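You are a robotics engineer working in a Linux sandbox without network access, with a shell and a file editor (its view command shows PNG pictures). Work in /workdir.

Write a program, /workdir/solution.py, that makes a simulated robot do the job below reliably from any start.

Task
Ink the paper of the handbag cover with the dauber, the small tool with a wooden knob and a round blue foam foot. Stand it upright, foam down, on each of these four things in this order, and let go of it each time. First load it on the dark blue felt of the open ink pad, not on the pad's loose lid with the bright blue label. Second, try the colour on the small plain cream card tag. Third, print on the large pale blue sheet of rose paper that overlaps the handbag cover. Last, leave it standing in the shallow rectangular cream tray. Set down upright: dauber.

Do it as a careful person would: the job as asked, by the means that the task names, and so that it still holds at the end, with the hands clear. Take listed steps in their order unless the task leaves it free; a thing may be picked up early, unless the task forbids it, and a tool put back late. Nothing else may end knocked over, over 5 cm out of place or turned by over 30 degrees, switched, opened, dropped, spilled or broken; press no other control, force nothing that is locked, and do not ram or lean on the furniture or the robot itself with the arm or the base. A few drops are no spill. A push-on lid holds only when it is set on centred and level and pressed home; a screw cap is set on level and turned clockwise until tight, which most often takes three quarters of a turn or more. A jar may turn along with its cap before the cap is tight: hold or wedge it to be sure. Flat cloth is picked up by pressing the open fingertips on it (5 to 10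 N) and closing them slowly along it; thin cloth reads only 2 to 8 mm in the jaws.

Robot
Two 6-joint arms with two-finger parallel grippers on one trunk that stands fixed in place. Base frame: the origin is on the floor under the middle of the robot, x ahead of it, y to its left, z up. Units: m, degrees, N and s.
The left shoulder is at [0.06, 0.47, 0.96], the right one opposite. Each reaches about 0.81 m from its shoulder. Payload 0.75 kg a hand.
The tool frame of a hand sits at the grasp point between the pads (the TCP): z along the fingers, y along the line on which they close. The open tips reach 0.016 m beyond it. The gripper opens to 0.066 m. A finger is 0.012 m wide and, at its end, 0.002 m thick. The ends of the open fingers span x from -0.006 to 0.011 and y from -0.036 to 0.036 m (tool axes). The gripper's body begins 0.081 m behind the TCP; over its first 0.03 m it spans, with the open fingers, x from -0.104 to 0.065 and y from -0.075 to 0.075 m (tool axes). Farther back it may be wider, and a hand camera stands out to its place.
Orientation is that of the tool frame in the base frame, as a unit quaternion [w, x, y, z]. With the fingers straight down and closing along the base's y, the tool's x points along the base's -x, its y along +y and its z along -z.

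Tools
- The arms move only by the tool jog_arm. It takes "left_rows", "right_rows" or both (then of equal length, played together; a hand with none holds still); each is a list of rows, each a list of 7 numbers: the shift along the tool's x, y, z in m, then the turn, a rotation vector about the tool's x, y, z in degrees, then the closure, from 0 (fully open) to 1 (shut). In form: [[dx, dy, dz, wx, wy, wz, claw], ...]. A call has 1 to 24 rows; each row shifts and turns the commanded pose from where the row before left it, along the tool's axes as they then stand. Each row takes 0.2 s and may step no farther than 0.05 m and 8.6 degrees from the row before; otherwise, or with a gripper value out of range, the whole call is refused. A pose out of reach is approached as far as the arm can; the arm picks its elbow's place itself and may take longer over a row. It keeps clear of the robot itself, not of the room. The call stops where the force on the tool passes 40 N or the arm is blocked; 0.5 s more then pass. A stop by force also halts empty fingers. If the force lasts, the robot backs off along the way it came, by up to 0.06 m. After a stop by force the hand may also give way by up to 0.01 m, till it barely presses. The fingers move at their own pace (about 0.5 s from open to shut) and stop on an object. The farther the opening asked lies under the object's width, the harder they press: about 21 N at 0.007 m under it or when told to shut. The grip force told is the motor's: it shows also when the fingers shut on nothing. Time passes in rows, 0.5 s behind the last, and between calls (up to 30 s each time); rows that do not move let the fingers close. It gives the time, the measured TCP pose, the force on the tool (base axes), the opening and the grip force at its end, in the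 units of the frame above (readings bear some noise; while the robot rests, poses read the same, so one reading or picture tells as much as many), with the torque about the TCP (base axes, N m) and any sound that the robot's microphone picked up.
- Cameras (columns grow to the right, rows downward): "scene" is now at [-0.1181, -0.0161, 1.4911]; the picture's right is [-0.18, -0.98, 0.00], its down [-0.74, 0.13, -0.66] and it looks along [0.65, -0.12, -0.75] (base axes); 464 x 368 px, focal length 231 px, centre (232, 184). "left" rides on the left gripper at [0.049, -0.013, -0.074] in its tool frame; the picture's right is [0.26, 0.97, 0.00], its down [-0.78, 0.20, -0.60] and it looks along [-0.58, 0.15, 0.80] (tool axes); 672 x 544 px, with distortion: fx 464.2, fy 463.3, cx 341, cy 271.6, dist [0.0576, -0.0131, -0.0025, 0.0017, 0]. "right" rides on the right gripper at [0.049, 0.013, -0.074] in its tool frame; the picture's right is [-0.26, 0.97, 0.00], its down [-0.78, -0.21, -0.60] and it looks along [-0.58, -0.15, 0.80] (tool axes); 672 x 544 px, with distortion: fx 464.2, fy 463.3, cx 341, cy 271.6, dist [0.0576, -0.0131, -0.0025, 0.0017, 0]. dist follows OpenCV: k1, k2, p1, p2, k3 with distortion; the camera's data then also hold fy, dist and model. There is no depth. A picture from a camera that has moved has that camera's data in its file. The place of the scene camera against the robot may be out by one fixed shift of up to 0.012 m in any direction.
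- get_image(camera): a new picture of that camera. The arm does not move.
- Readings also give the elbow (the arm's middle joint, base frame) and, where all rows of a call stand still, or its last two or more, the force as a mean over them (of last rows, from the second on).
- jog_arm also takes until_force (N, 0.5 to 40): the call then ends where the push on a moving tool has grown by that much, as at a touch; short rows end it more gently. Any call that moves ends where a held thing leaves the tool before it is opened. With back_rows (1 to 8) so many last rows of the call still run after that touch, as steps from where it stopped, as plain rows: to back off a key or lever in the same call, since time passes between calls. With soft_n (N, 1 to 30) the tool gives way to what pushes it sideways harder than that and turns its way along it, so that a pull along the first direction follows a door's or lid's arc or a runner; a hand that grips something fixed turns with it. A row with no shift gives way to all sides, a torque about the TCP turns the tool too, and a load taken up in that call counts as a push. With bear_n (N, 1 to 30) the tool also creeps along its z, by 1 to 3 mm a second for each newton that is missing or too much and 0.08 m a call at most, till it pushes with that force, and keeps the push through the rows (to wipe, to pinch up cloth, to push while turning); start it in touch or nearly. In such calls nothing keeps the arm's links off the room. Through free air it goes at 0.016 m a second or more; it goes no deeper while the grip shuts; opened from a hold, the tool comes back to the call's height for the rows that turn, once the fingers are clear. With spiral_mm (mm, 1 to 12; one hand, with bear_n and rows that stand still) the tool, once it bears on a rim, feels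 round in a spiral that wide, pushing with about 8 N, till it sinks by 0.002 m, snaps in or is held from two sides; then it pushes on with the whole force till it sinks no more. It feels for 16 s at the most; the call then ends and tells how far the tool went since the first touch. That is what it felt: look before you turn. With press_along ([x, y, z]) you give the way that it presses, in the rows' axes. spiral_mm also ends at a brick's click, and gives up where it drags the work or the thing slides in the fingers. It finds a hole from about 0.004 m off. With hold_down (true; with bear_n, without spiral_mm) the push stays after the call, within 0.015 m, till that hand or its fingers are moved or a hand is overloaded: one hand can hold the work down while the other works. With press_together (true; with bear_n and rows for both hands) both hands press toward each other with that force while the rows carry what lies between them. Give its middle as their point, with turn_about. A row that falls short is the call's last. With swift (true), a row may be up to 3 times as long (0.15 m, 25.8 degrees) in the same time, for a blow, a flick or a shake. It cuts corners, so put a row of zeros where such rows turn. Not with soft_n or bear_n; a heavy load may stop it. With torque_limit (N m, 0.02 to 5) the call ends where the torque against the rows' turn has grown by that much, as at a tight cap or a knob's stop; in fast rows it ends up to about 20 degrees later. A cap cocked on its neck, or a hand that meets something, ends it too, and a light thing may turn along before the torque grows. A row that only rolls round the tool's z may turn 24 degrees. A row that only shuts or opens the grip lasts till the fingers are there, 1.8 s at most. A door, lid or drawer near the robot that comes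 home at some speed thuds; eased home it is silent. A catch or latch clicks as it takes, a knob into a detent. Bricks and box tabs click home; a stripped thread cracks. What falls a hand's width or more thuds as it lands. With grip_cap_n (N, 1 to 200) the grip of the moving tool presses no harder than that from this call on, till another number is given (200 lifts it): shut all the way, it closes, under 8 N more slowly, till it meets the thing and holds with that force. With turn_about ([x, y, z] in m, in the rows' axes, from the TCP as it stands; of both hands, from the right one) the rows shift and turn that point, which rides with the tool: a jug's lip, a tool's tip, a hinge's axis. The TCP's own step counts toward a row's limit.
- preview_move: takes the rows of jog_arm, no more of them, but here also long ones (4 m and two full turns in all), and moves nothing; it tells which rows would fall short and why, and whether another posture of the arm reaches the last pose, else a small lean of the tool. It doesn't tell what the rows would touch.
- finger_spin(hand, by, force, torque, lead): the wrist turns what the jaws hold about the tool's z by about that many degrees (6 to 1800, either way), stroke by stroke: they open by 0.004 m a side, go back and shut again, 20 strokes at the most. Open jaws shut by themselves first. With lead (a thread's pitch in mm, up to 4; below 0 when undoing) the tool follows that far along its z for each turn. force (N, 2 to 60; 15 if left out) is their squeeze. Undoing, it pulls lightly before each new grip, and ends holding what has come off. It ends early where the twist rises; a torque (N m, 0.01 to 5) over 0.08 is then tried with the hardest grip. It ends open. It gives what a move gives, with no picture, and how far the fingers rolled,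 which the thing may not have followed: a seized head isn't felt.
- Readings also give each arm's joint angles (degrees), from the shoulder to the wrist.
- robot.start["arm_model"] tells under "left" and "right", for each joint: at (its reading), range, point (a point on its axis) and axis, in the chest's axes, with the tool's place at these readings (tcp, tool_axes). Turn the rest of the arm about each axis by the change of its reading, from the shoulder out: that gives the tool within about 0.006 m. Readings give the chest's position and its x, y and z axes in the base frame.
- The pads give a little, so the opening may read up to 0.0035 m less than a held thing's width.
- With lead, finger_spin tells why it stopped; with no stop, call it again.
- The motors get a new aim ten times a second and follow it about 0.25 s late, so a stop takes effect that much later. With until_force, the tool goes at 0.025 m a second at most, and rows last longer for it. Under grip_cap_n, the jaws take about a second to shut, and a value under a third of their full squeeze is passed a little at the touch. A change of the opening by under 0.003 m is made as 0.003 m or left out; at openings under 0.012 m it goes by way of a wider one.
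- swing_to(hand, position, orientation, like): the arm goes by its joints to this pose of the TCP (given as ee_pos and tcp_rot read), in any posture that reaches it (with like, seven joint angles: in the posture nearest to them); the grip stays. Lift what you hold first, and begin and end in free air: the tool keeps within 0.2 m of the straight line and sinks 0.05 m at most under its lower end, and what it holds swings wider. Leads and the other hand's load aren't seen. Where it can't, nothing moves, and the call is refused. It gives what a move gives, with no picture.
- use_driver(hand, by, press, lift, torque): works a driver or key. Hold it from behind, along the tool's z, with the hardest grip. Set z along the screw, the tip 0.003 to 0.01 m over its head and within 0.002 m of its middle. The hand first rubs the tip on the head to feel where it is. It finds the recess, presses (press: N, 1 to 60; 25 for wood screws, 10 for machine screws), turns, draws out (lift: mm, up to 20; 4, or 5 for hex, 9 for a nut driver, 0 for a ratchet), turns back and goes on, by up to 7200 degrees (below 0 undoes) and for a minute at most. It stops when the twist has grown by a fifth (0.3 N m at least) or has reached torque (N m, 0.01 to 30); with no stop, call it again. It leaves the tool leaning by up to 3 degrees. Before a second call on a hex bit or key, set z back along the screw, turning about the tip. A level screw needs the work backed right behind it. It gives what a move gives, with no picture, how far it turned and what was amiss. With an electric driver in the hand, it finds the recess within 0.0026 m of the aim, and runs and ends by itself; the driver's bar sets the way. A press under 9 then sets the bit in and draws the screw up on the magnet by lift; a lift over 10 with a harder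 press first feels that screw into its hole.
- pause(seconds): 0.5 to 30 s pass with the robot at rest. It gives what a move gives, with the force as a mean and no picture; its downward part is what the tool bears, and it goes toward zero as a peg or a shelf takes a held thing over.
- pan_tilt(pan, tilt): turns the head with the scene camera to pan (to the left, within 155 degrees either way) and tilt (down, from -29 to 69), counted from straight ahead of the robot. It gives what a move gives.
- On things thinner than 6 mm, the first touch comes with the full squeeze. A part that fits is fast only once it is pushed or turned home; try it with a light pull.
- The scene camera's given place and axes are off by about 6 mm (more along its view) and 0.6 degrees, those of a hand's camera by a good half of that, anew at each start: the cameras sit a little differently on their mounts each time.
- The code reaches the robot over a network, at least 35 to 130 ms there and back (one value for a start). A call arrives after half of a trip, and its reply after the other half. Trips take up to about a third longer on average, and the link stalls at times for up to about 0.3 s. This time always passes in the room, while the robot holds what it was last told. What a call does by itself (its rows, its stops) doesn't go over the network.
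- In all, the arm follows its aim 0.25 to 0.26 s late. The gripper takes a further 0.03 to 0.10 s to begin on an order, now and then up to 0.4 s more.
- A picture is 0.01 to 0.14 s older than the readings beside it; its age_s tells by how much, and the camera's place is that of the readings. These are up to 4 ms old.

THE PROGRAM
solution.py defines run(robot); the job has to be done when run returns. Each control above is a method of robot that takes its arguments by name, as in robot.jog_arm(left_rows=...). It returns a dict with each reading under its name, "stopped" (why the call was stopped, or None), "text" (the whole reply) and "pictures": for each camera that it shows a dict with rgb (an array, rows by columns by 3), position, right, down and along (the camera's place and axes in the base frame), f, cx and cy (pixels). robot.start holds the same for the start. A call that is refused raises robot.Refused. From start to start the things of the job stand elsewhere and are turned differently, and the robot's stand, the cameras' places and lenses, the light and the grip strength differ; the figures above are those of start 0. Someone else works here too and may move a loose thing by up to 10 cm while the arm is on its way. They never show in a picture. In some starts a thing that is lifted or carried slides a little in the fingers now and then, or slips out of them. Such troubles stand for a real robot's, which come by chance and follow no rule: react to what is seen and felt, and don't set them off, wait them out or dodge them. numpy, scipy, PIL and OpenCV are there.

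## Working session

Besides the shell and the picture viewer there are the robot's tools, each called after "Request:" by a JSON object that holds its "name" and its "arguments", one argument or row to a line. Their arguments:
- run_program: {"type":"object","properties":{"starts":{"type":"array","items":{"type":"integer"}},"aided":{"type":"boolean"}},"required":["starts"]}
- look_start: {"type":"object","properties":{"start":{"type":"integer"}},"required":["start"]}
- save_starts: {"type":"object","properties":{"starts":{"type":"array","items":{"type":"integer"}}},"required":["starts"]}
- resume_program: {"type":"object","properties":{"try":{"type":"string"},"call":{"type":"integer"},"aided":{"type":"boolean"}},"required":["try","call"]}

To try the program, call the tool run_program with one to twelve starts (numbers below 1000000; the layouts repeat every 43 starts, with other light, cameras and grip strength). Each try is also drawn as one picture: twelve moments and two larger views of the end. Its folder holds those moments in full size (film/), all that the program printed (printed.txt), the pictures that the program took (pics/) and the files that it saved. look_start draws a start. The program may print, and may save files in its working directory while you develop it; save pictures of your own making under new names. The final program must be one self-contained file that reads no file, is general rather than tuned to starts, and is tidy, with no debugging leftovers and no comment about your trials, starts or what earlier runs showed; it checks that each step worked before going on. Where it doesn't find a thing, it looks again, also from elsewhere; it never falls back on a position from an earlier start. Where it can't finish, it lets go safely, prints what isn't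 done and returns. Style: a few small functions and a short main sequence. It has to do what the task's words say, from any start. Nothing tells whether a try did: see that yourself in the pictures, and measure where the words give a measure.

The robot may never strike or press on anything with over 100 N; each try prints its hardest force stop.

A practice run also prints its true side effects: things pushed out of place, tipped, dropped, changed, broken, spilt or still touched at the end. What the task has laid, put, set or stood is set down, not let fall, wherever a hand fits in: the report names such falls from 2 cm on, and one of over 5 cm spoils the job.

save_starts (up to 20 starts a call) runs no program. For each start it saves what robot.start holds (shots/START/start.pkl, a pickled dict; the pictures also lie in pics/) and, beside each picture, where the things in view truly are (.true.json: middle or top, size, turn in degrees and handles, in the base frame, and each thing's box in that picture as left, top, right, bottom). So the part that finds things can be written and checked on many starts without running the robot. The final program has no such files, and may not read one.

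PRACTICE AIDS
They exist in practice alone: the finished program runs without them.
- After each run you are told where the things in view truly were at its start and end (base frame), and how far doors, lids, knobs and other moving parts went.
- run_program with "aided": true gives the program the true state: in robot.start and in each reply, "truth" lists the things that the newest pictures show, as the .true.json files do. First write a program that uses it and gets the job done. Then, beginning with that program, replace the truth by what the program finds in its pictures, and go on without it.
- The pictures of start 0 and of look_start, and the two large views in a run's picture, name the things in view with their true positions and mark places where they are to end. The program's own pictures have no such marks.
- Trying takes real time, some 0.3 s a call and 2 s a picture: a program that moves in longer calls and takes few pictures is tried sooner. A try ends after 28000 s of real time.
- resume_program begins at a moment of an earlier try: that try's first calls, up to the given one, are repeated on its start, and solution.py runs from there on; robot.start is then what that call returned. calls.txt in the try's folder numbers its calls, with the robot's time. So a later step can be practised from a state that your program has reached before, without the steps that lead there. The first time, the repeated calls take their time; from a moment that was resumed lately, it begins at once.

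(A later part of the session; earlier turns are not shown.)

```bash
cd /workdir; cat core.py; ls runs
```

```text
"""Stand the dauber on the ink pad, the tag, the rose paper and in the tray, in that order."""
from collections import namedtuple
from contextlib import suppress

import cv2
import numpy as np
from scipy.optimize import minimize
from scipy.spatial.transform import Rotation

UP = np.array([0.0, 0.0, 1.0])
TABLE = 0.75
KNOB = 0.053
CARRY = TABLE + KNOB + 0.045
MIDDLE = np.array([0.38, 0.0, TABLE])
SWEEP = [np.array([x, y, TABLE]) for y in (-0.27, -0.09, 0.09, 0.27, 0.45, -0.45) for x in (0.33, 0.5, 0.66)]
LEANS = (35, 42, 49)
POSES = ((False, TABLE + KNOB), (True, TABLE + 0.013))  # whether the dauber lies, and its knob's height
RING = np.array([[np.cos(a), np.sin(a), 0] for a in np.radians(np.arange(0, 360, 10))])
# The dauber's wooden part as (height over the foam's sole, radius).
PROFILE = np.array([[6, 16.2], [12, 16.2], [17, 6.8], [29, 6.2], [47, 11.6], [57, 12.6], [66, 6.5]]) / 1000
# Corners of a finger in tool axes; y counts from its inner face.
FINGER = np.array([[-6, 0, 17], [11, 0, 17], [11, 5, 17], [24, 45, -35], [-50, 0, -40], [28, 0, -45], [-30, 50, -40]]) / 1000

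# sides: the outline, as its distance from the middle (mm) in eight directions;
# rim, floor: the heights of that outline and of the standing surface;
# low, high: bounds on log(red / green), log(green) and log(blue / green), counted from the table's.
Kind = namedtuple("Kind", "sides rim floor low high")
KINDS = {
    "pad": Kind((44, 41, 39, 41, 44, 33, 39, 33), 0.012, 0.012, (-2.0, -1.5, 0.80), (-0.52, -0.03, 2.0)),
    "tag": Kind((45, 49, 25, 49) * 2, 0.000, 0.000, (-0.32, -0.45, 0.46), (-0.08, 0.85, 0.78)),
    "paper": Kind((105, 126, 74, 126) * 2, 0.001, 0.001, (-0.62, -0.25, 0.66), (-0.20, 2.00, 1.15)),
    "tray": Kind((65, 72, 45, 72) * 2, 0.025, 0.003, (-0.36, -0.65, 0.46), (-0.08, 2.00, 0.85)),
}
Spot = namedtuple("Spot", "pos angle")
Dauber = namedtuple("Dauber", "knob axis")


class Trouble(Exception):
    """A step did not work out."""


def first(findings, complaint):
    for finding in findings:
        if finding is not None:
            return finding
    raise Trouble(complaint)


def turn(vector):
    return cv2.Rodrigues(np.asarray(vector, float))[0]


def turn_between(one, other):
    return Rotation.from_matrix(other @ one.T).as_rotvec()


def apart(one, other):
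    return np.linalg.norm((one - other)[..., :2], axis=-1)


def at_height(pos, height):
    return np.r_[pos[:2], height]


def across(vector):
    return np.linalg.svd(vector[None])[2][1:]


def level(vector):
    return at_height(vector, 0) / np.hypot(*vector[:2])


# ---------------------------------------------------------------- seeing

class View:
    """An undistorted picture, with its colours measured against the table's."""

    def __init__(self, picture, arm=None):
        self.origin, self.focal = np.array(picture["position"]), picture["f"]
        lens = np.array([[self.focal, 0, picture["cx"]], [0, picture.get("fy", self.focal), picture["cy"]], [0, 0, 1]])
        self.matrix = lens @ np.array([picture["right"], picture["down"], picture["along"]])
        rgb = cv2.undistort(picture["rgb"], lens, np.array(picture.get("dist", [0.0] * 5)))
        red, green, blue = cv2.split(np.log(cv2.GaussianBlur(rgb.astype(np.float32), (0, 0), self.focal / 500) + 6))
        self.tint = np.dstack([red - green, green, blue - green])
        ochre = self.within((0.05, 0, -3), (0.6, 9, -0.6))
        self.tint -= np.median(self.tint[ochre], axis=0) if ochre.any() else 0
        self.table = self.within((-0.2, -1.0, -0.5), (0.3, 1.0, 0.2))
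        self.unlike_wood = np.minimum(np.abs(self.tint[..., 2] - 0.38), 0.7)
        self.unlike_wood[~self.within((-0.8, -0.55, -9), (0.3, 9, 9))] = 0.5
        self.hidden = (rgb.max(axis=2) == 0).astype(np.uint8)
        if arm:
            for side in (1, -1):
                self.hide(arm.pos + (FINGER + [0, arm.width / 2, 0]) * [1, side, 1] @ arm.axes.T)
            if arm.holding():
                self.hide(arm.pos + 0.015 * RING)

    def within(self, low, high):
        return np.all((self.tint > low) & (self.tint < high), axis=2)

    def project(self, points):
        pixels = (points - self.origin) @ self.matrix.T
        return pixels[..., :2] / np.maximum(pixels[..., 2:], 1e-3)

    def hide(self, points):
        cv2.fillConvexPoly(self.hidden, cv2.convexHull(self.project(points.reshape(-1, 3)).astype(np.int32)), 1)

    def sample(self, mask, points):
        shown = (mask & (self.hidden == 0)).astype(np.float32)
        return cv2.remap(shown, self.project(points).astype(np.float32), None, cv2.INTER_LINEAR)


def level_grid(centre, radius, step):
    x, y = np.meshgrid(*[np.arange(-int(radius / step), int(radius / step) + 1) * step] * 2)
    return centre + np.dstack([x, y, 0 * x])


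def beyond(offsets, kind, angle):
    """How far offsets from a turned thing's middle lie outside its outline."""
    normals = angle + np.radians(np.arange(0, 360, 45))
    return (offsets[..., :2] @ [np.cos(normals), np.sin(normals)] - np.array(kind.sides) / 1000).max(axis=-1)


def find_spot(view, name, near, radius, least, angle=None):
    """Match a thing's outline to its colour, with table round it, within a radius of a place."""
    kind, step = KINDS[name], 0.001 + radius / 150
    half = max(kind.sides) / 1000 + 0.018
    grid = level_grid(near + UP * (kind.rim - kind.floor), radius + half, step)
    table = view.sample(view.table, grid)
    past_edge = np.maximum.accumulate(table.sum(axis=0) * step > 0.015)
    thing = view.sample(view.within(kind.low, kind.high), grid) * past_edge
    prior = np.where(apart(grid, near) < radius, -0.15 * np.tanh(apart(grid, near) / 0.1), -np.inf)
    matches = []
    for angle in np.radians(np.arange(0, 360, 6)) if angle is None else angle + np.radians(np.arange(-8, 9, 4)):
        outside = beyond(level_grid(0, half, step), kind, angle)
        inner = np.clip(0.2 - outside / 0.006, 0, 1)
        around = 1.0 * ((outside > 0.004) & (outside < 0.014))
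        score = cv2.filter2D(thing - 2 * table, -1, inner) + cv2.filter2D(0.4 * table - 3 * thing, -1, around)
        score /= inner.sum()
        at = np.unravel_index((score + prior).argmax(), score.shape)
        matches.append((score[at] + prior[at], score[at], Spot(at_height(grid[at], near[2]), angle)))
    _, score, spot = max(matches, key=lambda match: match[0])
    return spot if score > least else None


def find_room(view):
    """A bare place on the table that both hands reach, well away from everything."""
    step = 0.004
    grid = level_grid(MIDDLE, 0.2, step)
    room = step * cv2.distanceTransform((view.sample(view.table, grid) > 0.5).astype(np.uint8), cv2.DIST_L2, 5)
    rank = np.where(apart(grid, MIDDLE) < 0.12, np.minimum(room, 0.06) - 0.1 * apart(grid, MIDDLE), -1)
    at = np.unravel_index(rank.argmax(), rank.shape)
    if room[at] < 0.03:
        raise Trouble("there is no room on the table")
    return grid[at]


def lies(dauber):
    return dauber.axis[2] < 0.5


def rings(dauber):
    """The circles that bound the wooden part, one for each corner of its profile."""
    circle = RING[:, :2] @ across(dauber.axis)
    return dauber.knob + (PROFILE[:, :1, None] - KNOB) * dauber.axis + PROFILE[:, 1:, None] * circle


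def fit_dauber(view, guess):
    """Slide and tilt the dauber's outline onto the wood's edges; gives how well it fits, and the pose."""
    middle = guess.knob - 0.015 * guess.axis
    zoom = np.linalg.norm(middle - view.origin) / view.focal / 0.0004
    shift = 128 - zoom * view.project(middle)
    patch, light = (cv2.warpAffine(image, np.c_[zoom * np.eye(2), shift], (256, 256), borderValue=0.4)
                    for image in (view.unlike_wood, view.tint[..., 1]))
    ray = (guess.knob - view.origin) / (guess.knob - view.origin)[2]
    tilts = across(guess.axis)

    def pose(x):
        return Dauber(guess.knob + 0.004 * np.r_[x[:2], 0] + 0.008 * x[2] * ray, turn(0.07 * x[3:] @ tilts) @ guess.axis)

    def outline(x):
        mask = np.zeros(patch.shape, np.uint8)
        pixels = ((zoom * view.project(rings(pose(x))) + shift) * 16).astype(np.int32)
        for k in range(len(pixels) - 1):
            cv2.fillConvexPoly(mask, cv2.convexHull(pixels[k:k + 2].reshape(-1, 2)), 1, shift=4)
        return mask

    def climb(x, evidence):
        return minimize(lambda x: 0.004 * x[2:] @ x[2:] - cv2.sumElems(evidence * outline(x))[0], x, method="Nelder-Mead",
                        options={"initial_simplex": np.vstack([x, x + np.eye(5)]), "xatol": 0.05, "fatol": 0.001}).x

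    def edges(width):
        return (cv2.GaussianBlur(patch, (0, 0), width) - patch) / 50 / width

    def quality(x):
        mask = outline(x)
        rim = mask > cv2.erode(mask, None)
        if not rim.any():
            return 0
        inward, *rises = (np.array(np.gradient(cv2.GaussianBlur(image, (0, 0), width)))[:, rim] for image, width in
                          ((mask.astype(np.float32), 2), (-patch / 0.06, blur / 3), (light / 0.12, blur / 3)))
        square = [np.clip((rise * inward).sum(axis=0) / (np.hypot(*inward) * np.hypot(*rise) + 1e-9), 0, 1) for rise in rises]
        crisp = np.max([np.minimum(np.hypot(*rise) * blur, 1) * cosine ** 8 for rise, cosine in zip(rises, square)], axis=0)
        return crisp.mean() * (patch[mask > 0] < 0.19).mean() - 0.01 * x[2:] @ x[2:]

    blur = max(3.0, 1.5 * zoom)
    area = np.clip((0.19 - patch) / 0.06, -1, 1) / 6000
    x = max((climb(climb(np.zeros(5), rough), edges(blur)) for rough in (area, edges(2 * blur))), key=quality)
    return quality(x), pose(x)


def dauber_fits(view, near, radius, lying):
    """Fits to the knob-sized patches of wood within a radius of a place, the best first."""
    step, wood = 0.002, view.unlike_wood < 0.17
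    grid = level_grid(near, radius + 0.02, step)
    seen = view.sample(wood, grid)
    blob = cv2.GaussianBlur(seen, (0, 0), 0.006 / step) - cv2.GaussianBlur(seen, (0, 0), 0.018 / step)
    peaks = (blob == cv2.dilate(blob, np.ones((9, 9)))) & (blob > 0.12) & (apart(grid, near) < radius)
    fits = []
    for knob in grid[peaks][np.argsort(-blob[peaks])[:int(3 + 40 * radius)]]:
        guesses = [Dauber(knob, axis) for axis in (0.997 * RING - 0.075 * UP if lying else [UP])]
        fits.append(fit_dauber(view, max(guesses, key=lambda guess: view.sample(wood, rings(guess)).sum())))
    return sorted(fits, key=lambda fit: -fit[0])


def find_dauber(view, near, radius, lying=False):
    return next((dauber for quality, dauber in dauber_fits(view, near, radius, lying) if quality > 0.6), None)


# ---------------------------------------------------------------- moving

def tool_axes(heading, lean):
    """Fingers leaning toward a heading (degrees); the camera is on top for a positive lean."""
    return turn(UP * np.radians(heading)) @ turn([0, -np.radians(lean), 0]) @ np.diag([1.0, -1.0, -1.0])


def along(dauber, offset):
    """Tool axes that lean toward a lying dauber's foot, or so many degrees aside."""
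    return tool_axes(np.degrees(np.arctan2(-dauber.axis[1], -dauber.axis[0])) + offset, 30)


class Arm:
    def __init__(self, robot, name):
        self.robot, self.name = robot, name
        self.side = 1 if name == "right" else -1
        self.model = {key: np.array(value, float) for key, value in robot.start["arm_model"][name].items()}
        self.chest = np.array(robot.start["chest position"])
        self.shoulder = self.chest + self.model["point"][1]
        self.home = np.array([0.36, -0.52 * self.side, 1.0])
        self.lag = np.zeros((2, 7))
        self.closure = 0.0
        self.read(robot.start)
        self.aim = self.pos, self.axes

    def read(self, reply):
        self.pos = np.array(reply[self.name + "_ee_pos"])
        self.axes = Rotation.from_quat(np.roll(reply[self.name + "_tcp_rot"], -1)).as_matrix()
        self.joints = np.array(reply[self.name + "_joint angles"])
        self.force = np.array(reply[self.name + "_force"])
        self.width = reply[self.name + "_gripper_width"]

    def look(self):
        return View(self.robot.get_image(camera=self.name)["pictures"][self.name], self)

    def holding(self):
        return self.closure == 1 and self.width > 0.007

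    def forward(self, joints):
        """Tool position, tool axes and Jacobian (per degree) at these joint angles."""
        spin, shift, hinges, pivots = np.eye(3), self.chest, [], []
        for axis, point, angle in zip(self.model["axis"], self.model["point"], joints - self.model["at"]):
            hinges.append(spin @ axis)
            pivots.append(shift + spin @ point)
            spin = spin @ turn(axis * np.radians(angle))
            shift = pivots[-1] - spin @ point
        pos = shift + spin @ self.model["tcp"]
        jacobian = np.radians(np.hstack([np.cross(hinges, pos - np.array(pivots)), hinges]).T)
        return pos, spin @ self.model["tool_axes"].T, jacobian

    def inverse(self, pos, axes, joints):
        """The joint angles near the given ones that reach a pose, or None."""
        for _ in range(40):
            at, facing, jacobian = self.forward(joints)
            miss = np.r_[pos - at, turn_between(facing, axes)]
            if np.abs(miss).max() < 1e-4:
                low, high = self.model["range"].T
                return joints if np.all((joints > low - 0.1) & (joints < high + 0.1)) else None
            step = np.linalg.lstsq(jacobian, miss, rcond=1e-6)[0]
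            joints = joints + step / max(1, np.abs(step).max() / 15)
        return None

    def posture(self, pos, axes):
        """Elbow-up joint angles for a pose, or None."""
        wrist = pos - 0.2 * axes[:, 2] - self.shoulder
        bearing = np.arctan2(wrist[1], wrist[0])
        bend = 2 * np.degrees(np.arccos(min(np.linalg.norm(wrist) / 0.606, 1)))
        pitch = bend / 2 - np.degrees(np.arctan2(wrist[2], np.hypot(*wrist[:2])))
        forearm = turn(UP * bearing) @ turn([0, np.radians(pitch), 0])
        a, b, c = Rotation.from_matrix(forearm.T @ axes @ turn([0, -np.pi / 2, 0])).as_euler("XYX", degrees=True)
        guess = [self.side * np.degrees(bearing), 78.7 + pitch - bend, 0, bend + 11.3, self.side * a, b, self.side * c]
        return self.inverse(pos, axes, np.array(guess)) if bend > 10 else None

    def facing(self, pos, lean):
        """Tool axes for work at a place: turned inward, the more so the nearer it is."""
        dx, dy = pos[:2] - self.shoulder[:2]
        inward = np.interp(np.hypot(dx, dy), [0.25, 0.6], [70, 20])
        return tool_axes(np.degrees(np.arctan2(dy, dx)) + self.side * inward, lean)

    def reaches(self, place, lean):
        pos = at_height(place, CARRY) + 0.02 * level(place - self.shoulder)
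        return self.posture(pos, self.facing(pos, lean)) is not None

    def reaches_low(self, place, axes):
        """Whether the hand can work right down at a place, its wrist clear of the robot's stand."""
        margins = (place + 0.01 * level(place - self.shoulder), place + 0.02 * level(axes[:, 2]) + 0.1 * UP)
        return place[0] - 0.3 * axes[0, 2] > 0.2 and all(self.posture(pos, axes) is not None for pos in margins)

    def swing(self, pos, axes):
        joints = first([self.posture(pos, axes)], "a place is out of reach")
        quaternion = np.roll(Rotation.from_matrix(axes).as_quat(), 1)
        self.read(self.robot.swing_to(hand=self.name, position=list(pos), orientation=list(quaternion), like=list(joints)))
        self.aim = pos, axes

    def play(self, aims):
        rows = []
        for pos, axes in aims:
            at, facing = self.aim
            shift, spin = pos - at, turn_between(facing, axes)
            count = int(max(np.linalg.norm(shift) / 0.048, np.linalg.norm(spin) / 0.145)) + 1
            for k in range(count):
                here = turn(spin * k / count) @ facing
                rows.append([*(shift @ here / count), *np.degrees(spin @ here / count), self.closure])
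            self.aim = pos, axes
        for start in range(0, len(rows), 24):
            reply = self.robot.jog_arm(**{self.name + "_rows": rows[start:start + 24]})
            self.read(reply)
            if reply["stopped"]:
                self.aim = self.pos, self.axes
                raise Trouble(reply["stopped"])
        if self.closure == 1 and not self.holding():
            raise Trouble("the dauber is not in the fingers")

    def move(self, pos, axes=None, speed=0.12):
        """Go along a straight line, leading each joint by the lag that it has shown in that direction."""
        axes = self.axes if axes is None else axes
        shift, spin = pos - self.pos, turn_between(self.axes, axes)
        count = int(max(np.linalg.norm(shift) / (0.2 * speed), np.linalg.norm(spin) / 0.1)) + 1
        joints = self.inverse(self.pos, self.axes, self.joints)
        aimed = self.inverse(*self.aim, joints)
        lag = np.zeros(7) if aimed is None else joints - aimed
        aims, run = [], np.zeros(7)
        for k in range(1, count + 1):
            ahead = self.inverse(self.pos + shift * k / count, turn(spin * k / count) @ self.axes, joints)
            if ahead is None:
                raise Trouble("a place is out of reach")
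            step = ahead - joints
            run = np.where(run * step > 0, run + step, step)
            lag = np.where(np.abs(run) > 0.1, np.where(run > 0, *self.lag), lag)
            aims.append(self.forward(ahead - lag)[:2])
            joints = ahead
        self.play(aims)
        seen = np.clip(self.joints - (joints - lag), -4, 4) * [1, 1, 0, 1, 0, 0, 0]
        self.lag[0] = np.where(run > 0.3, seen, self.lag[0])
        self.lag[1] = np.where(run < -0.3, seen, self.lag[1])

    def settle(self, pos, axes=None, speed=0.06, tolerance=0.003):
        """Move, and make up for what the joints fall short."""
        for _ in range(3):
            self.move(pos, axes, speed)
            if np.linalg.norm(self.pos - pos) < tolerance:
                break

    def travel(self, pos, axes):
        """Go to a pose over the top of the things on the table; a large turn of the wrist goes by the joints."""
        joints = first([self.posture(pos, axes)], "a place is out of reach")
        if np.abs(joints - self.joints).max() > 90:
            self.move(at_height(self.pos, 0.96))
            self.swing(at_height(pos, 0.96), axes)
        elif apart(self.pos, pos) > 0.08:
            if self.pos[2] < 0.88:
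                self.move(at_height(self.pos, 0.92))
            if pos[2] < 0.92:
                self.move(at_height(pos, 0.92), axes, 0.2)
        self.move(pos, axes, 0.2 if pos[2] > 0.92 else 0.12)

    def park(self):
        if np.linalg.norm(self.pos - self.home) > 0.05:
            self.travel(self.home, self.facing(self.home, LEANS[0]))

    def grip(self, width):
        self.closure = float(np.clip(1 - width / 0.066, 0, 1))
        self.play([self.aim] * 3)

    def wake(self):
        """Turn the camera to the top, out of the scene camera's way, and feel the joints' lag both ways."""
        self.swing(self.home, self.facing(self.home, LEANS[0]))
        self.move(self.home + [0.08, 0.1 * self.side, -0.05])
        self.move(self.home)

    def lower_to_touch(self, expected):
        """Step down until the surface holds the hand back and bears on it, near the expected height."""
        self.move(self.pos - 0.01 * UP, speed=0.03)
        free, slack = self.force[2], self.pos[2] - self.aim[0][2]
        while self.aim[0][2] + slack > expected - 0.035:
            self.play([(self.aim[0] - 0.003 * UP, self.aim[1])] * 2)
            if self.force[2] > free + 5 and self.pos[2] - self.aim[0][2] > slack + 0.003:
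                return
        raise Trouble("no surface was felt")


# ---------------------------------------------------------------- the job

class Job:
    def __init__(self, robot):
        self.robot = robot
        self.arms = [Arm(robot, "left"), Arm(robot, "right")]
        self.arm, self.lean = self.arms[0], LEANS[0]
        self.spots, self.dauber = {}, None
        self.sole = self.taken_from = self.last_seen = None

    def use(self, arm, lean=LEANS[0]):
        if arm is not self.arm:
            self.arm.park()
        self.arm, self.lean = arm, lean

    def scene(self):
        return View(self.robot.get_image(camera="scene")["pictures"]["scene"])

    def views(self, places):
        """Hand pictures of places, from above."""
        for place in places:
            arm = min(self.arms, key=lambda arm: apart(arm.shoulder, place))
            axes = arm.facing(place, LEANS[0])
            for back in (0.04, 0.1):
                pos = at_height(place, 0.96) - back * level(axes[:, 2])
                if pos[0] > 0.2 and arm.posture(pos, axes) is not None:
                    self.use(arm)
                    arm.grip(0.066)
                    arm.travel(pos, axes)
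                    yield arm.look(), place
                    break

    def locate(self, name):
        """Find the things with the scene camera; search for this one with the hand cameras if need be."""
        self.arm.park()
        view = self.scene()
        spots = {each: find_spot(view, each, at_height(MIDDLE, TABLE + kind.floor), 0.46, 0.62) for each, kind in KINDS.items()}
        self.spots.update({each: spot for each, spot in spots.items() if spot})
        if name not in self.spots:
            floor = TABLE + KINDS[name].floor
            spots = (find_spot(view, name, at_height(place, floor), 0.2, 0.62) for view, place in self.views(SWEEP))
            self.spots[name] = first(spots, f"the {name} was not found")

    def dauber_places(self):
        if self.last_seen is not None:
            yield self.last_seen
        self.arm.park()
        view = self.scene()
        for lying, height in POSES:
            yield from (fit.knob for _, fit in dauber_fits(view, at_height(MIDDLE, height), 0.46, lying)[:3])
        yield from SWEEP

    def locate_dauber(self):
        fits = (find_dauber(view, at_height(place, height), 0.2, lying)
                for view, place in self.views(self.dauber_places()) for lying, height in POSES)
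        self.dauber = first(fits, "the dauber was not found")

    def plan(self, place):
        """Choose a hand and its lean; tells whether it reaches the place, or only the table's middle."""
        for goal in (place, MIDDLE):
            for lean in LEANS:
                for arm in sorted(self.arms, key=lambda arm: apart(arm.shoulder, goal) + apart(arm.pos, self.dauber.knob) / 2):
                    if arm.reaches(self.dauber.knob, lean) and arm.reaches(goal, lean):
                        self.use(arm, lean)
                        return goal is place
        raise Trouble("the dauber is out of reach")

    def pick(self, facing):
        """Close in on the knob, looking again at each stop, then grip and lift."""
        arm, lying = self.arm, lies(self.dauber)
        arm.grip(0.05)
        for rise in (0.06, 0):
            for _ in range(3):
                last, axes = self.dauber, facing(self.dauber)
                arm.travel(last.knob - 0.045 * axes[:, 2] - 0.04 * lying * last.axis + rise * UP, axes)
                self.dauber = first([find_dauber(arm.look(), last.knob, 0.15, lying)], "the dauber is not where it was")
                if apart(self.dauber.knob, last.knob) < 0.012 + rise / 4:
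                    break
        axes = facing(self.dauber)
        arm.settle(self.dauber.knob - 0.007 * lying * axes[:, 2], axes)
        self.sole = (self.dauber.knob - arm.pos) @ arm.axes * [1, 0, 1] - KNOB * self.dauber.axis @ arm.axes
        self.taken_from = arm.pos, axes
        arm.grip(0)
        arm.settle(at_height(arm.pos, CARRY), axes, tolerance=0.006)

    def carry(self, name):
        """Bring the dauber up to a thing until the hand camera shows it just ahead."""
        arm, shortfalls = self.arm, [0.05, 0.12, -0.02]
        for _ in range(6):
            last = self.spots[name]
            axes = arm.facing(last.pos, self.lean)
            pos = at_height(last.pos, CARRY) - shortfalls[0] * level(axes[:, 2])
            arm.move(np.maximum(pos, [0.23, -1, 0]), axes)
            spot = find_spot(arm.look(), name, last.pos, 0.14, 0.28, last.angle if name == "paper" else None)
            if spot and apart(spot.pos, last.pos) < 0.045 and shortfalls[0] == 0.05:
                return spot
            if spot:
                self.spots[name], shortfalls = spot, [0.05, 0.12, -0.02]
            else:
                shortfalls = np.roll(shortfalls, -1)
        raise Trouble(f"the {name} is not where it was")

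    def line_up(self, name, spot):
        """Centre the foam just over a thing, by what shows of it round the fingers."""
        axes = self.arm.facing(spot.pos, self.lean)
        for height in (CARRY, spot.pos[2] + KNOB + 0.025):
            self.arm.settle(at_height(spot.pos - axes @ self.sole, height), axes, tolerance=0.005)
            spot = first([find_spot(self.arm.look(), name, spot.pos, 0.015, -0.03, spot.angle)], f"the {name} has moved")
        return spot.pos - axes @ self.sole, axes

    def set_down(self, stand, axes):
        """Lower the hand toward a pose until the dauber bears, let go and draw back."""
        arm = self.arm
        if apart(arm.pos, stand) > 0.025:
            arm.move(at_height(arm.pos, CARRY))
            arm.move(at_height(stand, CARRY), axes)
        arm.settle(stand + 0.025 * UP, axes, tolerance=0.0025)
        arm.lower_to_touch(stand[2])
        self.dauber = Dauber(arm.pos, UP)
        arm.grip(0.05)
        arm.move(arm.pos - 0.045 * axes[:, 2] + 0.06 * UP, axes, 0.08)

    def stands_on(self, name):
        view = self.arm.look()
        self.dauber = first([find_dauber(view, self.dauber.knob, 0.04)], "the dauber does not stand")
        sole = self.dauber.knob - KNOB * self.dauber.axis
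        view.hide(rings(self.dauber))
        spot = first([find_spot(view, name, sole, 0.05, 0.35)], f"the {name} is not under the dauber")
        self.spots[name] = spot._replace(pos=at_height(spot.pos, TABLE + KINDS[name].floor))
        return beyond(sole - spot.pos, KINDS[name], spot.angle) < -0.014 and apart(sole, spot.pos) < 0.03

    def pick_up_fallen(self):
        """Take a lying dauber to bare table: upright if the fingers can point to its foot, else turned for the next try."""
        self.arm.park()
        room = find_room(self.scene())
        grasps = ((arm, offset) for offset in (0, 180, 20, -20, 160, -160, 35, -35, 145, -145) for arm in self.arms
                  if arm.reaches_low(self.dauber.knob, along(self.dauber, offset)))
        arm, offset = first(grasps, "the fallen dauber is out of reach")
        self.use(arm)
        self.pick(lambda dauber: along(dauber, offset))
        axes = arm.facing(room, 30) if offset else arm.facing(room, 62) @ turn(np.pi * UP)
        arm.travel(at_height(room, CARRY), axes)
        self.set_down(room + 0.02 * UP if offset else room - axes @ self.sole, axes)
        self.dauber, self.last_seen = None, room

    def try_step(self, name):
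        """Move the dauber once; tells whether it now stands on the thing."""
        if name not in self.spots:
            self.locate(name)
        if self.dauber is None:
            self.locate_dauber()
        if lies(self.dauber):
            self.pick_up_fallen()
            return False
        direct = self.plan(self.spots[name].pos)
        self.pick(lambda dauber: self.arm.facing(dauber.knob, self.lean))
        if not direct:
            room = find_room(self.scene())
            axes = self.arm.facing(room, self.lean)
            self.set_down(room - axes @ self.sole, axes)
            return False
        self.set_down(*self.line_up(name, self.carry(name)))
        return self.stands_on(name)

    def recover(self):
        """Put a held dauber back, let go, rise, and forget where things were."""
        arm = self.arm
        with suppress(Trouble, self.robot.Refused):
            if arm.holding():
                self.set_down(*self.taken_from)
        self.spots, self.dauber, self.last_seen = {}, None, arm.pos
        with suppress(Trouble, self.robot.Refused):
            arm.grip(0.05)
            arm.move(at_height(arm.pos, max(arm.pos[2], 0.92)))


def run(robot):
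    job, todo = Job(robot), list(KINDS)
    for arm in job.arms:
        arm.wake()
    for _ in range(16):
        try:
            if job.try_step(todo[0]):
                todo.pop(0)
        except (Trouble, robot.Refused) as trouble:
            print(f"On the way to the {todo[0]}: {trouble}")
            job.recover()
        if not todo:
            break
    job.arm.park()
    print(f"Not done: standing the dauber on the {', '.join(todo)}" if todo else "Done")
002_start1
004_start10
005_start10
006_start10
007_start10
007_start9
008_start0
008_start1
008_start12
008_start2
008_start3
008_start4
008_start5
008_start7
009_start6
010_start11
010_start13
010_start14
010_start15
010_start16
010_start17
010_start6
010_start8
011_start18
011_start19
011_start20
011_start21
011_start22
011_start23
011_start24
011_start25
011_start26
011_start27
011_start28
011_start29
012_start11138
012_start12730
012_start14322
012_start15914
012_start1609
012_start3201
012_start4793
012_start6389
012_start7981
012_start9546
013_start51
013_start52
013_start53
013_start54
013_start55
013_start56
```

```bash
cd /workdir; cat devwrap.py devdrop.py
```

```text
# ======== development logging only ========
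import pickle as _pk, traceback as _tb, time as _tm
_LOG=[]; _S={'t':0,'truth':None,'out':None,'tag':''}
def _say(*a): print('%6.1f'%_S['t'],*a,file=_S['out'],flush=True)
def _f(x):
    if isinstance(x,np.ndarray) and x.shape==(3,): return '('+' '.join('%.0f'%(v*1000) for v in x)+')'
    if isinstance(x,np.ndarray): return '.'
    if isinstance(x,Arm): return x.name
    if isinstance(x,tuple): return '['+' '.join(_f(v) for v in x)+']'
    if isinstance(x,(float,np.floating)): return '%.3f'%x
    if isinstance(x,(View,Job)): return ''
    return str(x)
def _true(n):
    for t in _S['truth'] or []:
        if t['name']==n and 'centre' in t and not(n=='card tag' and t['centre'][1]<-.3): return t
_NM={'pad':'ink pad','tag':'card tag','paper':'rose paper','tray':'scrap tray'}
class _R:
    def __init__(s,r): s.r=r; s.start=r.start; s.Refused=r.Refused
    def __getattr__(s,n):
        def f(**k):
            o=getattr(s.r,n)(**k)
            _S['t']=o.get('time_s',_S['t'])
            if n=='get_image':
                _S['truth']=o.get('truth'); _S['pic']=o['pictures'][k['camera']]
                _LOG.append([k['camera'],_S['pic'],_S['truth'],None,[]])
                d=_true('ink dauber'); _say('PIC',len(_LOG)-1,k['camera'],'true dauber',(_f(np.array(d['centre'])),d['tilt']) if d else '')
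            if o.get('stopped'): _say('STOPPED',o['text'][:300])
            if 'sound' in o.get('text','').lower(): _say('SOUND',[l for l in o['text'].split('\n') if 'sound' in l.lower()])
            return o
        return f
def _wrap(o,n,kind):
    g=o[n] if isinstance(o,dict) else getattr(o,n)
    def f(*a,**k):
        if kind=='step': _say('>>',n,*map(_f,a))
        r=g(*a,**k)
        if kind=='see':
            _say('  ',n,*map(_f,a),'->',_f(r) if n!='dauber_fits' else ' '.join(_f(x) for x in r[:2])); _LOG[-1][4].append((n,[x for x in a[1:]],tuple(r) if isinstance(r,tuple) else [(q,tuple(d)) for q,d in r] if isinstance(r,list) else r))
        if kind=='arm':
            A=a[0]; _say('  ',A.name,n,_f(a[1]) if len(a)>1 else '','at',_f(A.pos),'err',_f(A.pos-a[1]) if n=='move' else '','F',A.force,'w',A.width,np.round(A.lag[:,[0,1,3]].ravel(),1) if n=='move' else '')
        if kind=='look': _LOG[-1][3]=(a[0].pos,a[0].axes,a[0].width,a[0].holding())
        if n=='stands_on':
            d=_true('ink dauber'); t=_true(_NM.get(a[1]))
            e=_f(np.array(d['centre'])-t['centre']) if d and t else ''
            _say('RESULT',a[1],r,e,d['tilt'] if d else ''); _S.setdefault('res',[]).append(f"{a[1]}:{int(r)}{e}")
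        return r
    if isinstance(o,dict): o[n]=f
    else: setattr(o,n,f)
for _n in('find_spot','dauber_fits','find_room'): _wrap(globals(),_n,'see')
for _n in('move','grip','lower_to_touch','swing'): _wrap(Arm,_n,'arm')
_wrap(Arm,'look','look')
for _n in [n for n in vars(Job) if not n.startswith('_') and n not in('views','dauber_places')]: _wrap(Job,_n,'step')
_run=run
def run(robot):
    _S['out']=open('out.txt','w'); _S['res']=[]; _LOG.clear()
    try: _run(_R(robot))
    except Exception: _say(_tb.format_exc()); print('CRASH',_tb.format_exc()[-400:])
    finally:
        print(' '.join(_S['res']),'t',_S['t'])
        _pk.dump([(c,p,tr,a,[(n,[tuple(x) if isinstance(x,tuple) else x for x in ar],r) for n,ar,r in L]) for c,p,tr,a,L in _LOG],open('log.pkl','wb'))

# ======== development: tip the dauber over once, to practise the recovery ========
_pick=Job.pick
def _pick2(self,facing):
    _pick(self,facing)
    rng=_S.setdefault('rng',np.random.default_rng(int(abs(sum(self.robot.start['right_ee_pos'])+sum(self.robot.start['left_force']))*1e4)))
    _S['n']=_S.get('n',0)+1
    if _S['n']==_S.setdefault('at',rng.choice([1,1,2,3,4])):
        arm=self.arm; a=rng.uniform(0,2*np.pi)
        for k in range(8):
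            ax=turn(.55*np.array([np.cos(a+k*.8),np.sin(a+k*.8),0]))@arm.axes
            if arm.posture(arm.pos,ax) is not None and ax[2,2]<-.6: break
        arm.move(arm.pos-.025*UP,ax); arm.grip(.05); _say('DROPPED'); print('dropped at pick',_S['n'],_f(arm.pos))
        self.robot.pause(seconds=2)
        raise Trouble('test drop')
Job.pick=_pick2
_run2=run
def run(robot):
    for k in('rng','n','at'): _S.pop(k,None)
    _run2(robot)
```

```bash
cd /workdir; cp tmp/core_v4.py solution.py; grep -n "STOPPED" runs/013_start52/out.txt | head -4 | cut -c1-420; awk '/DROPPED/{f=1} f' runs/013_start52/out.txt | head -75 | cut -c1-200
```

```text
177: 158.1 STOPPED time_s: 158.1
230: 200.9 STOPPED time_s: 200.9
284: 238.4 STOPPED time_s: 238.4
336: 274.7 STOPPED time_s: 274.7
  34.7 DROPPED
  37.3 >> recover 
  38.5    right grip 0.050 at (640 -224 822) err  F [-18.3 -10.3   1.6] w 0.05 
  40.3    right move (640 -224 920) at (642 -222 925) err (2 2 5) F [-2.3 -2.  -9.7] w 0.05 [-0.3  0.  -0.6 -0.   2.9  1. ]
  40.3 >> try_step  pad
  40.3 >> locate  pad
  43.1    right move (360 -520 1000) at (358 -517 1004) err (-2 3 4) F [11.5 -6.7  1.1] w 0.05 [-0.3  0.  -0.2  0.7  1.3  1. ]
  43.1 >> scene 
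  43.1 PIC 5 scene true dauber ('(660 -194 764)', 94)
  43.1    find_spot  pad (380 0 762) 0.460 0.620 -> [(421 -45 762) 0.000]
  43.1    find_spot  tag (380 0 750) 0.460 0.620 -> [(238 155 750) 0.628]
  43.1    find_spot  paper (380 0 751) 0.460 0.620 -> [(575 199 751) 0.105]
  43.1    find_spot  tray (380 0 753) 0.460 0.620 -> [(291 -285 753) 1.152]
  43.1 >> locate_dauber 
  43.1 >> use  right
  46.9    right grip 0.066 at (356 -518 1005) err  F [ 9.5 -4.9 -1.5] w 0.0659 
  49.5    right move (611 -251 960) at (610 -250 958) err (-1 1 -2) F [-19.7  -5.7  -3.7] w 0.0659 [-0.2  0.2 -0.2  0.7  1.3  1.1]
  49.5 PIC 6 right true dauber ('(660 -194 764)', 94)
  49.5    dauber_fits  (640 -224 803) 0.200 False -> [0.411 [(601 -283 806) (113 -93 989)]] [0.309 [(661 -181 795) (11 -19 1000)]]
  49.5    dauber_fits  (640 -224 763) 0.200 True -> [0.586 [(666 -174 774) (182 970 -158)]] [0.221 [(603 -294 745) (220 -973 -64)]]
  53.7    right move (360 -520 1000) at (360 -521 999) err (0 -1 -1) F [12.  -6.5  1.4] w 0.0659 [-0.2  0.2 -0.   0.6  1.3  1.1]
  53.7 >> scene 
  53.7 PIC 7 scene true dauber ('(660 -194 764)', 94)
  53.7    dauber_fits  (380 0 803) 0.460 False -> [0.354 [(619 -293 806) (151 -26 988)]] [0.351 [(619 -293 807) (156 -40 987)]]
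  53.7 >> use  right
  56.8    right grip 0.066 at (359 -522 998) err  F [11.5 -5.2  0.3] w 0.0659 
  59.0    right move (589 -319 960) at (587 -318 962) err (-1 1 2) F [-16.8  -4.4  -1.2] w 0.0659 [-0.3  0.  -0.   0.6  1.3  1.1]
  59.0 PIC 8 right true dauber ('(660 -194 764)', 94)
  59.0    dauber_fits  (619 -293 803) 0.200 False -> [0.403 [(595 -282 800) (-56 55 997)]] [0.330 [(563 -421 810) (183 20 983)]]
  59.0    dauber_fits  (619 -293 763) 0.200 True -> [0.503 [(665 -176 773) (183 976 -114)]] [0.223 [(753 -383 759) (505 -856 -113)]]
  59.0 >> use  right
  61.9    right grip 0.066 at (590 -317 962) err  F [-14.3  -3.4  -2.1] w 0.0659 
  62.7    right move (588 -319 960) at (589 -317 960) err (1 2 0) F [12.1  1.9  3.1] w 0.0659 [-0.3  0.  -0.4  0.6  1.3  1.1]
  62.7 PIC 9 right true dauber ('(660 -194 764)', 94)
  62.7    dauber_fits  (619 -293 803) 0.200 False -> [0.370 [(594 -287 802) (-27 -32 999)]] [0.334 [(561 -422 807) (198 -3 980)]]
  62.7    dauber_fits  (619 -293 763) 0.200 True -> [0.499 [(661 -177 773) (180 976 -122)]] [0.251 [(665 -271 759) (278 957 -85)]]
  62.7 >> use  right
  65.6    right grip 0.066 at (588 -317 958) err  F [10.1  1.7  2.2] w 0.0659 
  67.2    right move (460 -454 960) at (459 -457 955) err (-0 -3 -5) F [15.1 -1.9 -1.2] w 0.0659 [-0.3  0.  -0.5  0.5  2.   1.1]
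  67.2 PIC 10 right true dauber ('(660 -194 764)', 94)
  67.2    dauber_fits  (485 -423 803) 0.200 False -> [0.332 [(493 -454 803) (23 -66 998)]] [0.312 [(533 -433 808) (65 -73 995)]]
  67.2    dauber_fits  (485 -423 763) 0.200 True -> [0.158 [(487 -455 770) (-830 -552 -71)]] [0.154 [(543 -426 774) (822 560 -104)]]
  67.2    dauber_fits  (380 0 763) 0.460 True -> [0.360 [(479 -419 773) (-996 -24 -86)]] [0.352 [(680 -316 763) (518 -823 -230)]]
  67.2 >> use  right
  71.3    right grip 0.066 at (456 -456 954) err  F [13.4 -1.6 -1.1] w 0.0659 
  72.1    right move (454 -451 960) at (455 -451 961) err (1 -1 1) F [10.6 -3.4 -3.4] w 0.0659 [-0.1  0.  -0.5  0.5  1.8  1.1]
  72.1 PIC 11 right true dauber ('(660 -194 764)', 94)
  72.1    dauber_fits  (479 -419 803) 0.200 False -> [0.318 [(499 -451 808) (133 -18 991)]] [0.303 [(534 -430 807) (87 -42 995)]]
  72.1    dauber_fits  (479 -419 763) 0.200 True -> [0.208 [(634 -473 760) (-126 992 -15)]] [0.165 [(546 -422 767) (951 271 -145)]]
  72.1 >> use  right
  74.5    right grip 0.066 at (454 -451 961) err  F [ 9.9 -2.8 -3.5] w 0.0659 
  76.3    right move (647 -338 960) at (647 -339 959) err (0 -1 -1) F [-21.   -2.6  -4. ] w 0.0659 [-0.4  0.1 -0.5  0.5  1.8  1.1]
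  76.3 PIC 12 right true dauber ('(660 -194 764)', 94)
  76.3    dauber_fits  (680 -316 803) 0.200 False -> [0.379 [(658 -306 789) (1 -13 1000)]] [0.332 [(659 -292 802) (18 153 988)]]
  76.3    dauber_fits  (680 -316 763) 0.200 True -> [0.490 [(664 -180 772) (165 978 -125)]] [0.225 [(589 -253 758) (-203 978 -43)]]
  76.3 >> use  left
  80.3    right move (360 -520 1000) at (360 -520 1000) err (-1 -0 0) F [12.6 -5.7  0.3] w 0.0659 [-0.4  0.1 -0.2  0.5  1.4  1.1]
  81.5    left grip 0.066 at (361 522 999) err  F [ 2.  -0.1 -0.6] w 0.0659 
  84.3    left move (244 169 960) at (244 170 961) err (-1 2 1) F [-8.3  8.5  0.2] w 0.0659 [-0.6 -0.3  0.   0.1  1.6  0.9]
  84.3 PIC 13 left true dauber ('(660 -194 764)', 94)
  84.3    dauber_fits  (227 132 803) 0.200 False -> [0.314 [(242 248 797) (-172 -135 976)]] [0.042 [(193 61 797) (10 -1 1000)]]
  84.3    dauber_fits  (227 132 763) 0.200 True -> [0.182 [(250 247 767) (880 -467 -83)]] [0.022 [(179 45 761) (-924 -377 -61)]]
  84.3 >> use  right
  87.6    left move (360 520 1000) at (360 519 999) err (0 -1 -1) F [-9.  -6.3 -2.9] w 0.0659 [-0.6 -0.2  0.   0.4  1.6  0.9]
  88.8    right grip 0.066 at (356 -520 1000) err  F [ 8.4 -3.7 -0.2] w 0.0659 
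  91.0    right move (333 -310 960) at (333 -310 962) err (-0 -1 3) F [-12.   -3.5  -2.1] w 0.0659 [-0.3 -0.4 -0.2  0.5  1.4  1. ]
  91.0 PIC 14 right true dauber ('(660 -194 764)', 94)
  91.0    dauber_fits  (330 -270 803) 0.200 False -> [0.115 [(253 -385 796) (35 -2 999)]] [0.045 [(330 -195 806) (38 22 999)]]
  91.0    dauber_fits  (330 -270 763) 0.200 True -> [0.102 [(325 -168 756) (-996 24 -78)]] [0.070 [(246 -394 757) (-885 -453 -108)]]
  91.0 >> use  right
  92.7    right grip 0.066 at (333 -309 962) err  F [-9.3 -2.7 -0.1] w 0.0659 
  94.5    right move (481 -305 960) at (478 -304 958) err (-2 1 -2) F [-14.2  -3.8  -2.1] w 0.0659 [-0.2 -0.1 -0.2  0.5  1.4  1. ]
  94.5 PIC 15 right true dauber ('(660 -194 764)', 94)
  94.5    dauber_fits  (500 -270 803) 0.200 False -> [0.529 [(495 -423 804) (-44 91 995)]] [0.182 [(592 -286 802) (-163 -76 984)]]
  94.5    dauber_fits  (500 -270 763) 0.200 True -> [0.244 [(595 -252 752) (-289 955 -57)]] [0.196 [(600 -248 767) (28 972 -231)]]
```

```bash
cd /workdir; for s in 54 56; do echo == $s; grep -n -B12 -m1 -A0 "recover" <(awk '/DROPPED/{f=1} {print}' runs/013_start$s/out.txt) | cut -c1-180 | head -30; grep -n "recover" runs/013_start$s/out.txt; done
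```

```text
== 54
143- 119.7 >> use  left 35
144- 119.7 >> pick  <function Job.try_step.<locals>.<lambda> at 0x7f1e7b2d7c40>
145- 122.0    left grip 0.050 at (548 172 880) err  F [14.7 -7.9 -6.3] w 0.0497 
146- 122.8    left move (542 169 886) at (542 169 886) err (1 -0 0) F [16.6 -7.4 -5.3] w 0.0497 [-0.2  0.2 -0.8  0.2  3.1  0.4]
147- 122.8 PIC 21 left true dauber ('(555 150 784)', 0)
148- 122.8    dauber_fits  (557 149 789) 0.150 False -> [0.916 [(557 148 789) (5 -2 1000)]]
149- 124.5    left move (542 169 826) at (536 170 820) err (-6 1 -5) F [ 3.2 -0.5  5.4] w 0.0497 [-0.2  0.3 -0.4  0.2  3.1  0.4]
150- 124.5 PIC 22 left true dauber ('(555 150 784)', 0)
151- 124.5    dauber_fits  (557 148 789) 0.150 False -> [0.897 [(557 146 792) (4 1 1000)]]
152- 126.1    left move (557 146 792) at (556 148 790) err (-1 1 -1) F [-12.2   7.9   5.3] w 0.0497 [-0.3  0.4 -0.4  0.2  3.1  0.4]
153- 127.7    left grip 0 at (558 146 791) err  F [-4.4  3.4  4.7] w 0.0178 
154- 129.3    left move (558 146 848) at (555 143 848) err (-2 -2 -0) F [-0.1 -0.3 -8.8] w 0.0178 [-0.3  0.4 -0.4  0.2  3.   0.5]
155: 129.3 >> recover 
155: 129.3 >> recover 
== 56
26-  19.4 >> pick  <function Job.try_step.<locals>.<lambda> at 0x7f79de0db060>
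27-  21.5    right grip 0.050 at (584 -302 954) err  F [-11.1  -3.   -0.6] w 0.05 
28-  22.7    right move (596 -278 907) at (594 -279 907) err (-1 -1 -0) F [-15.8  -4.3   2.1] w 0.05 [-0.   0.4  0.   0.6  1.5  0.6]
29-  22.7 PIC 3 right true dauber ('(610 -263 783)', 0)
30-  22.7    dauber_fits  (615 -261 810) 0.150 False -> [0.975 [(613 -261 810) (1 -30 1000)]] [0.092 [(505 -340 805) (8 4 1000)]]
31-  24.3    right move (594 -279 847) at (595 -282 847) err (1 -3 0) F [3.5 1.4 4.7] w 0.05 [-0.   0.5 -0.3  0.6  1.5  0.6]
32-  24.3 PIC 4 right true dauber ('(610 -263 783)', 0)
33-  24.3    dauber_fits  (613 -261 810) 0.150 False -> [0.974 [(614 -264 806) (5 -14 1000)]] [0.040 [(582 -234 809) (-1 18 1000)]]
34-  26.3    right move (614 -264 806) at (613 -266 805) err (-1 -2 -1) F [-14.6  -4.7   5.8] w 0.05 [-0.2  0.5 -0.3  0.6  1.5  0.6]
35-  27.6    right grip 0 at (614 -266 806) err  F [-9.7 -4.   3.6] w 0.0206 
36-  29.1    right move (614 -266 848) at (612 -266 835) err (-2 -0 -13) F [-2.2 -0.1 -9.7] w 0.0204 [-0.2  0.5 -0.3  0.6  2.8  0.6]
37-  30.1    right move (614 -266 848) at (616 -269 849) err (2 -3 1) F [ 8.4  3.2 -7.5] w 0.0204 [-0.2  0.5 -0.3  0.6  2.8  0.6]
38:  30.1 >> recover 
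38:  30.1 >> recover 
```

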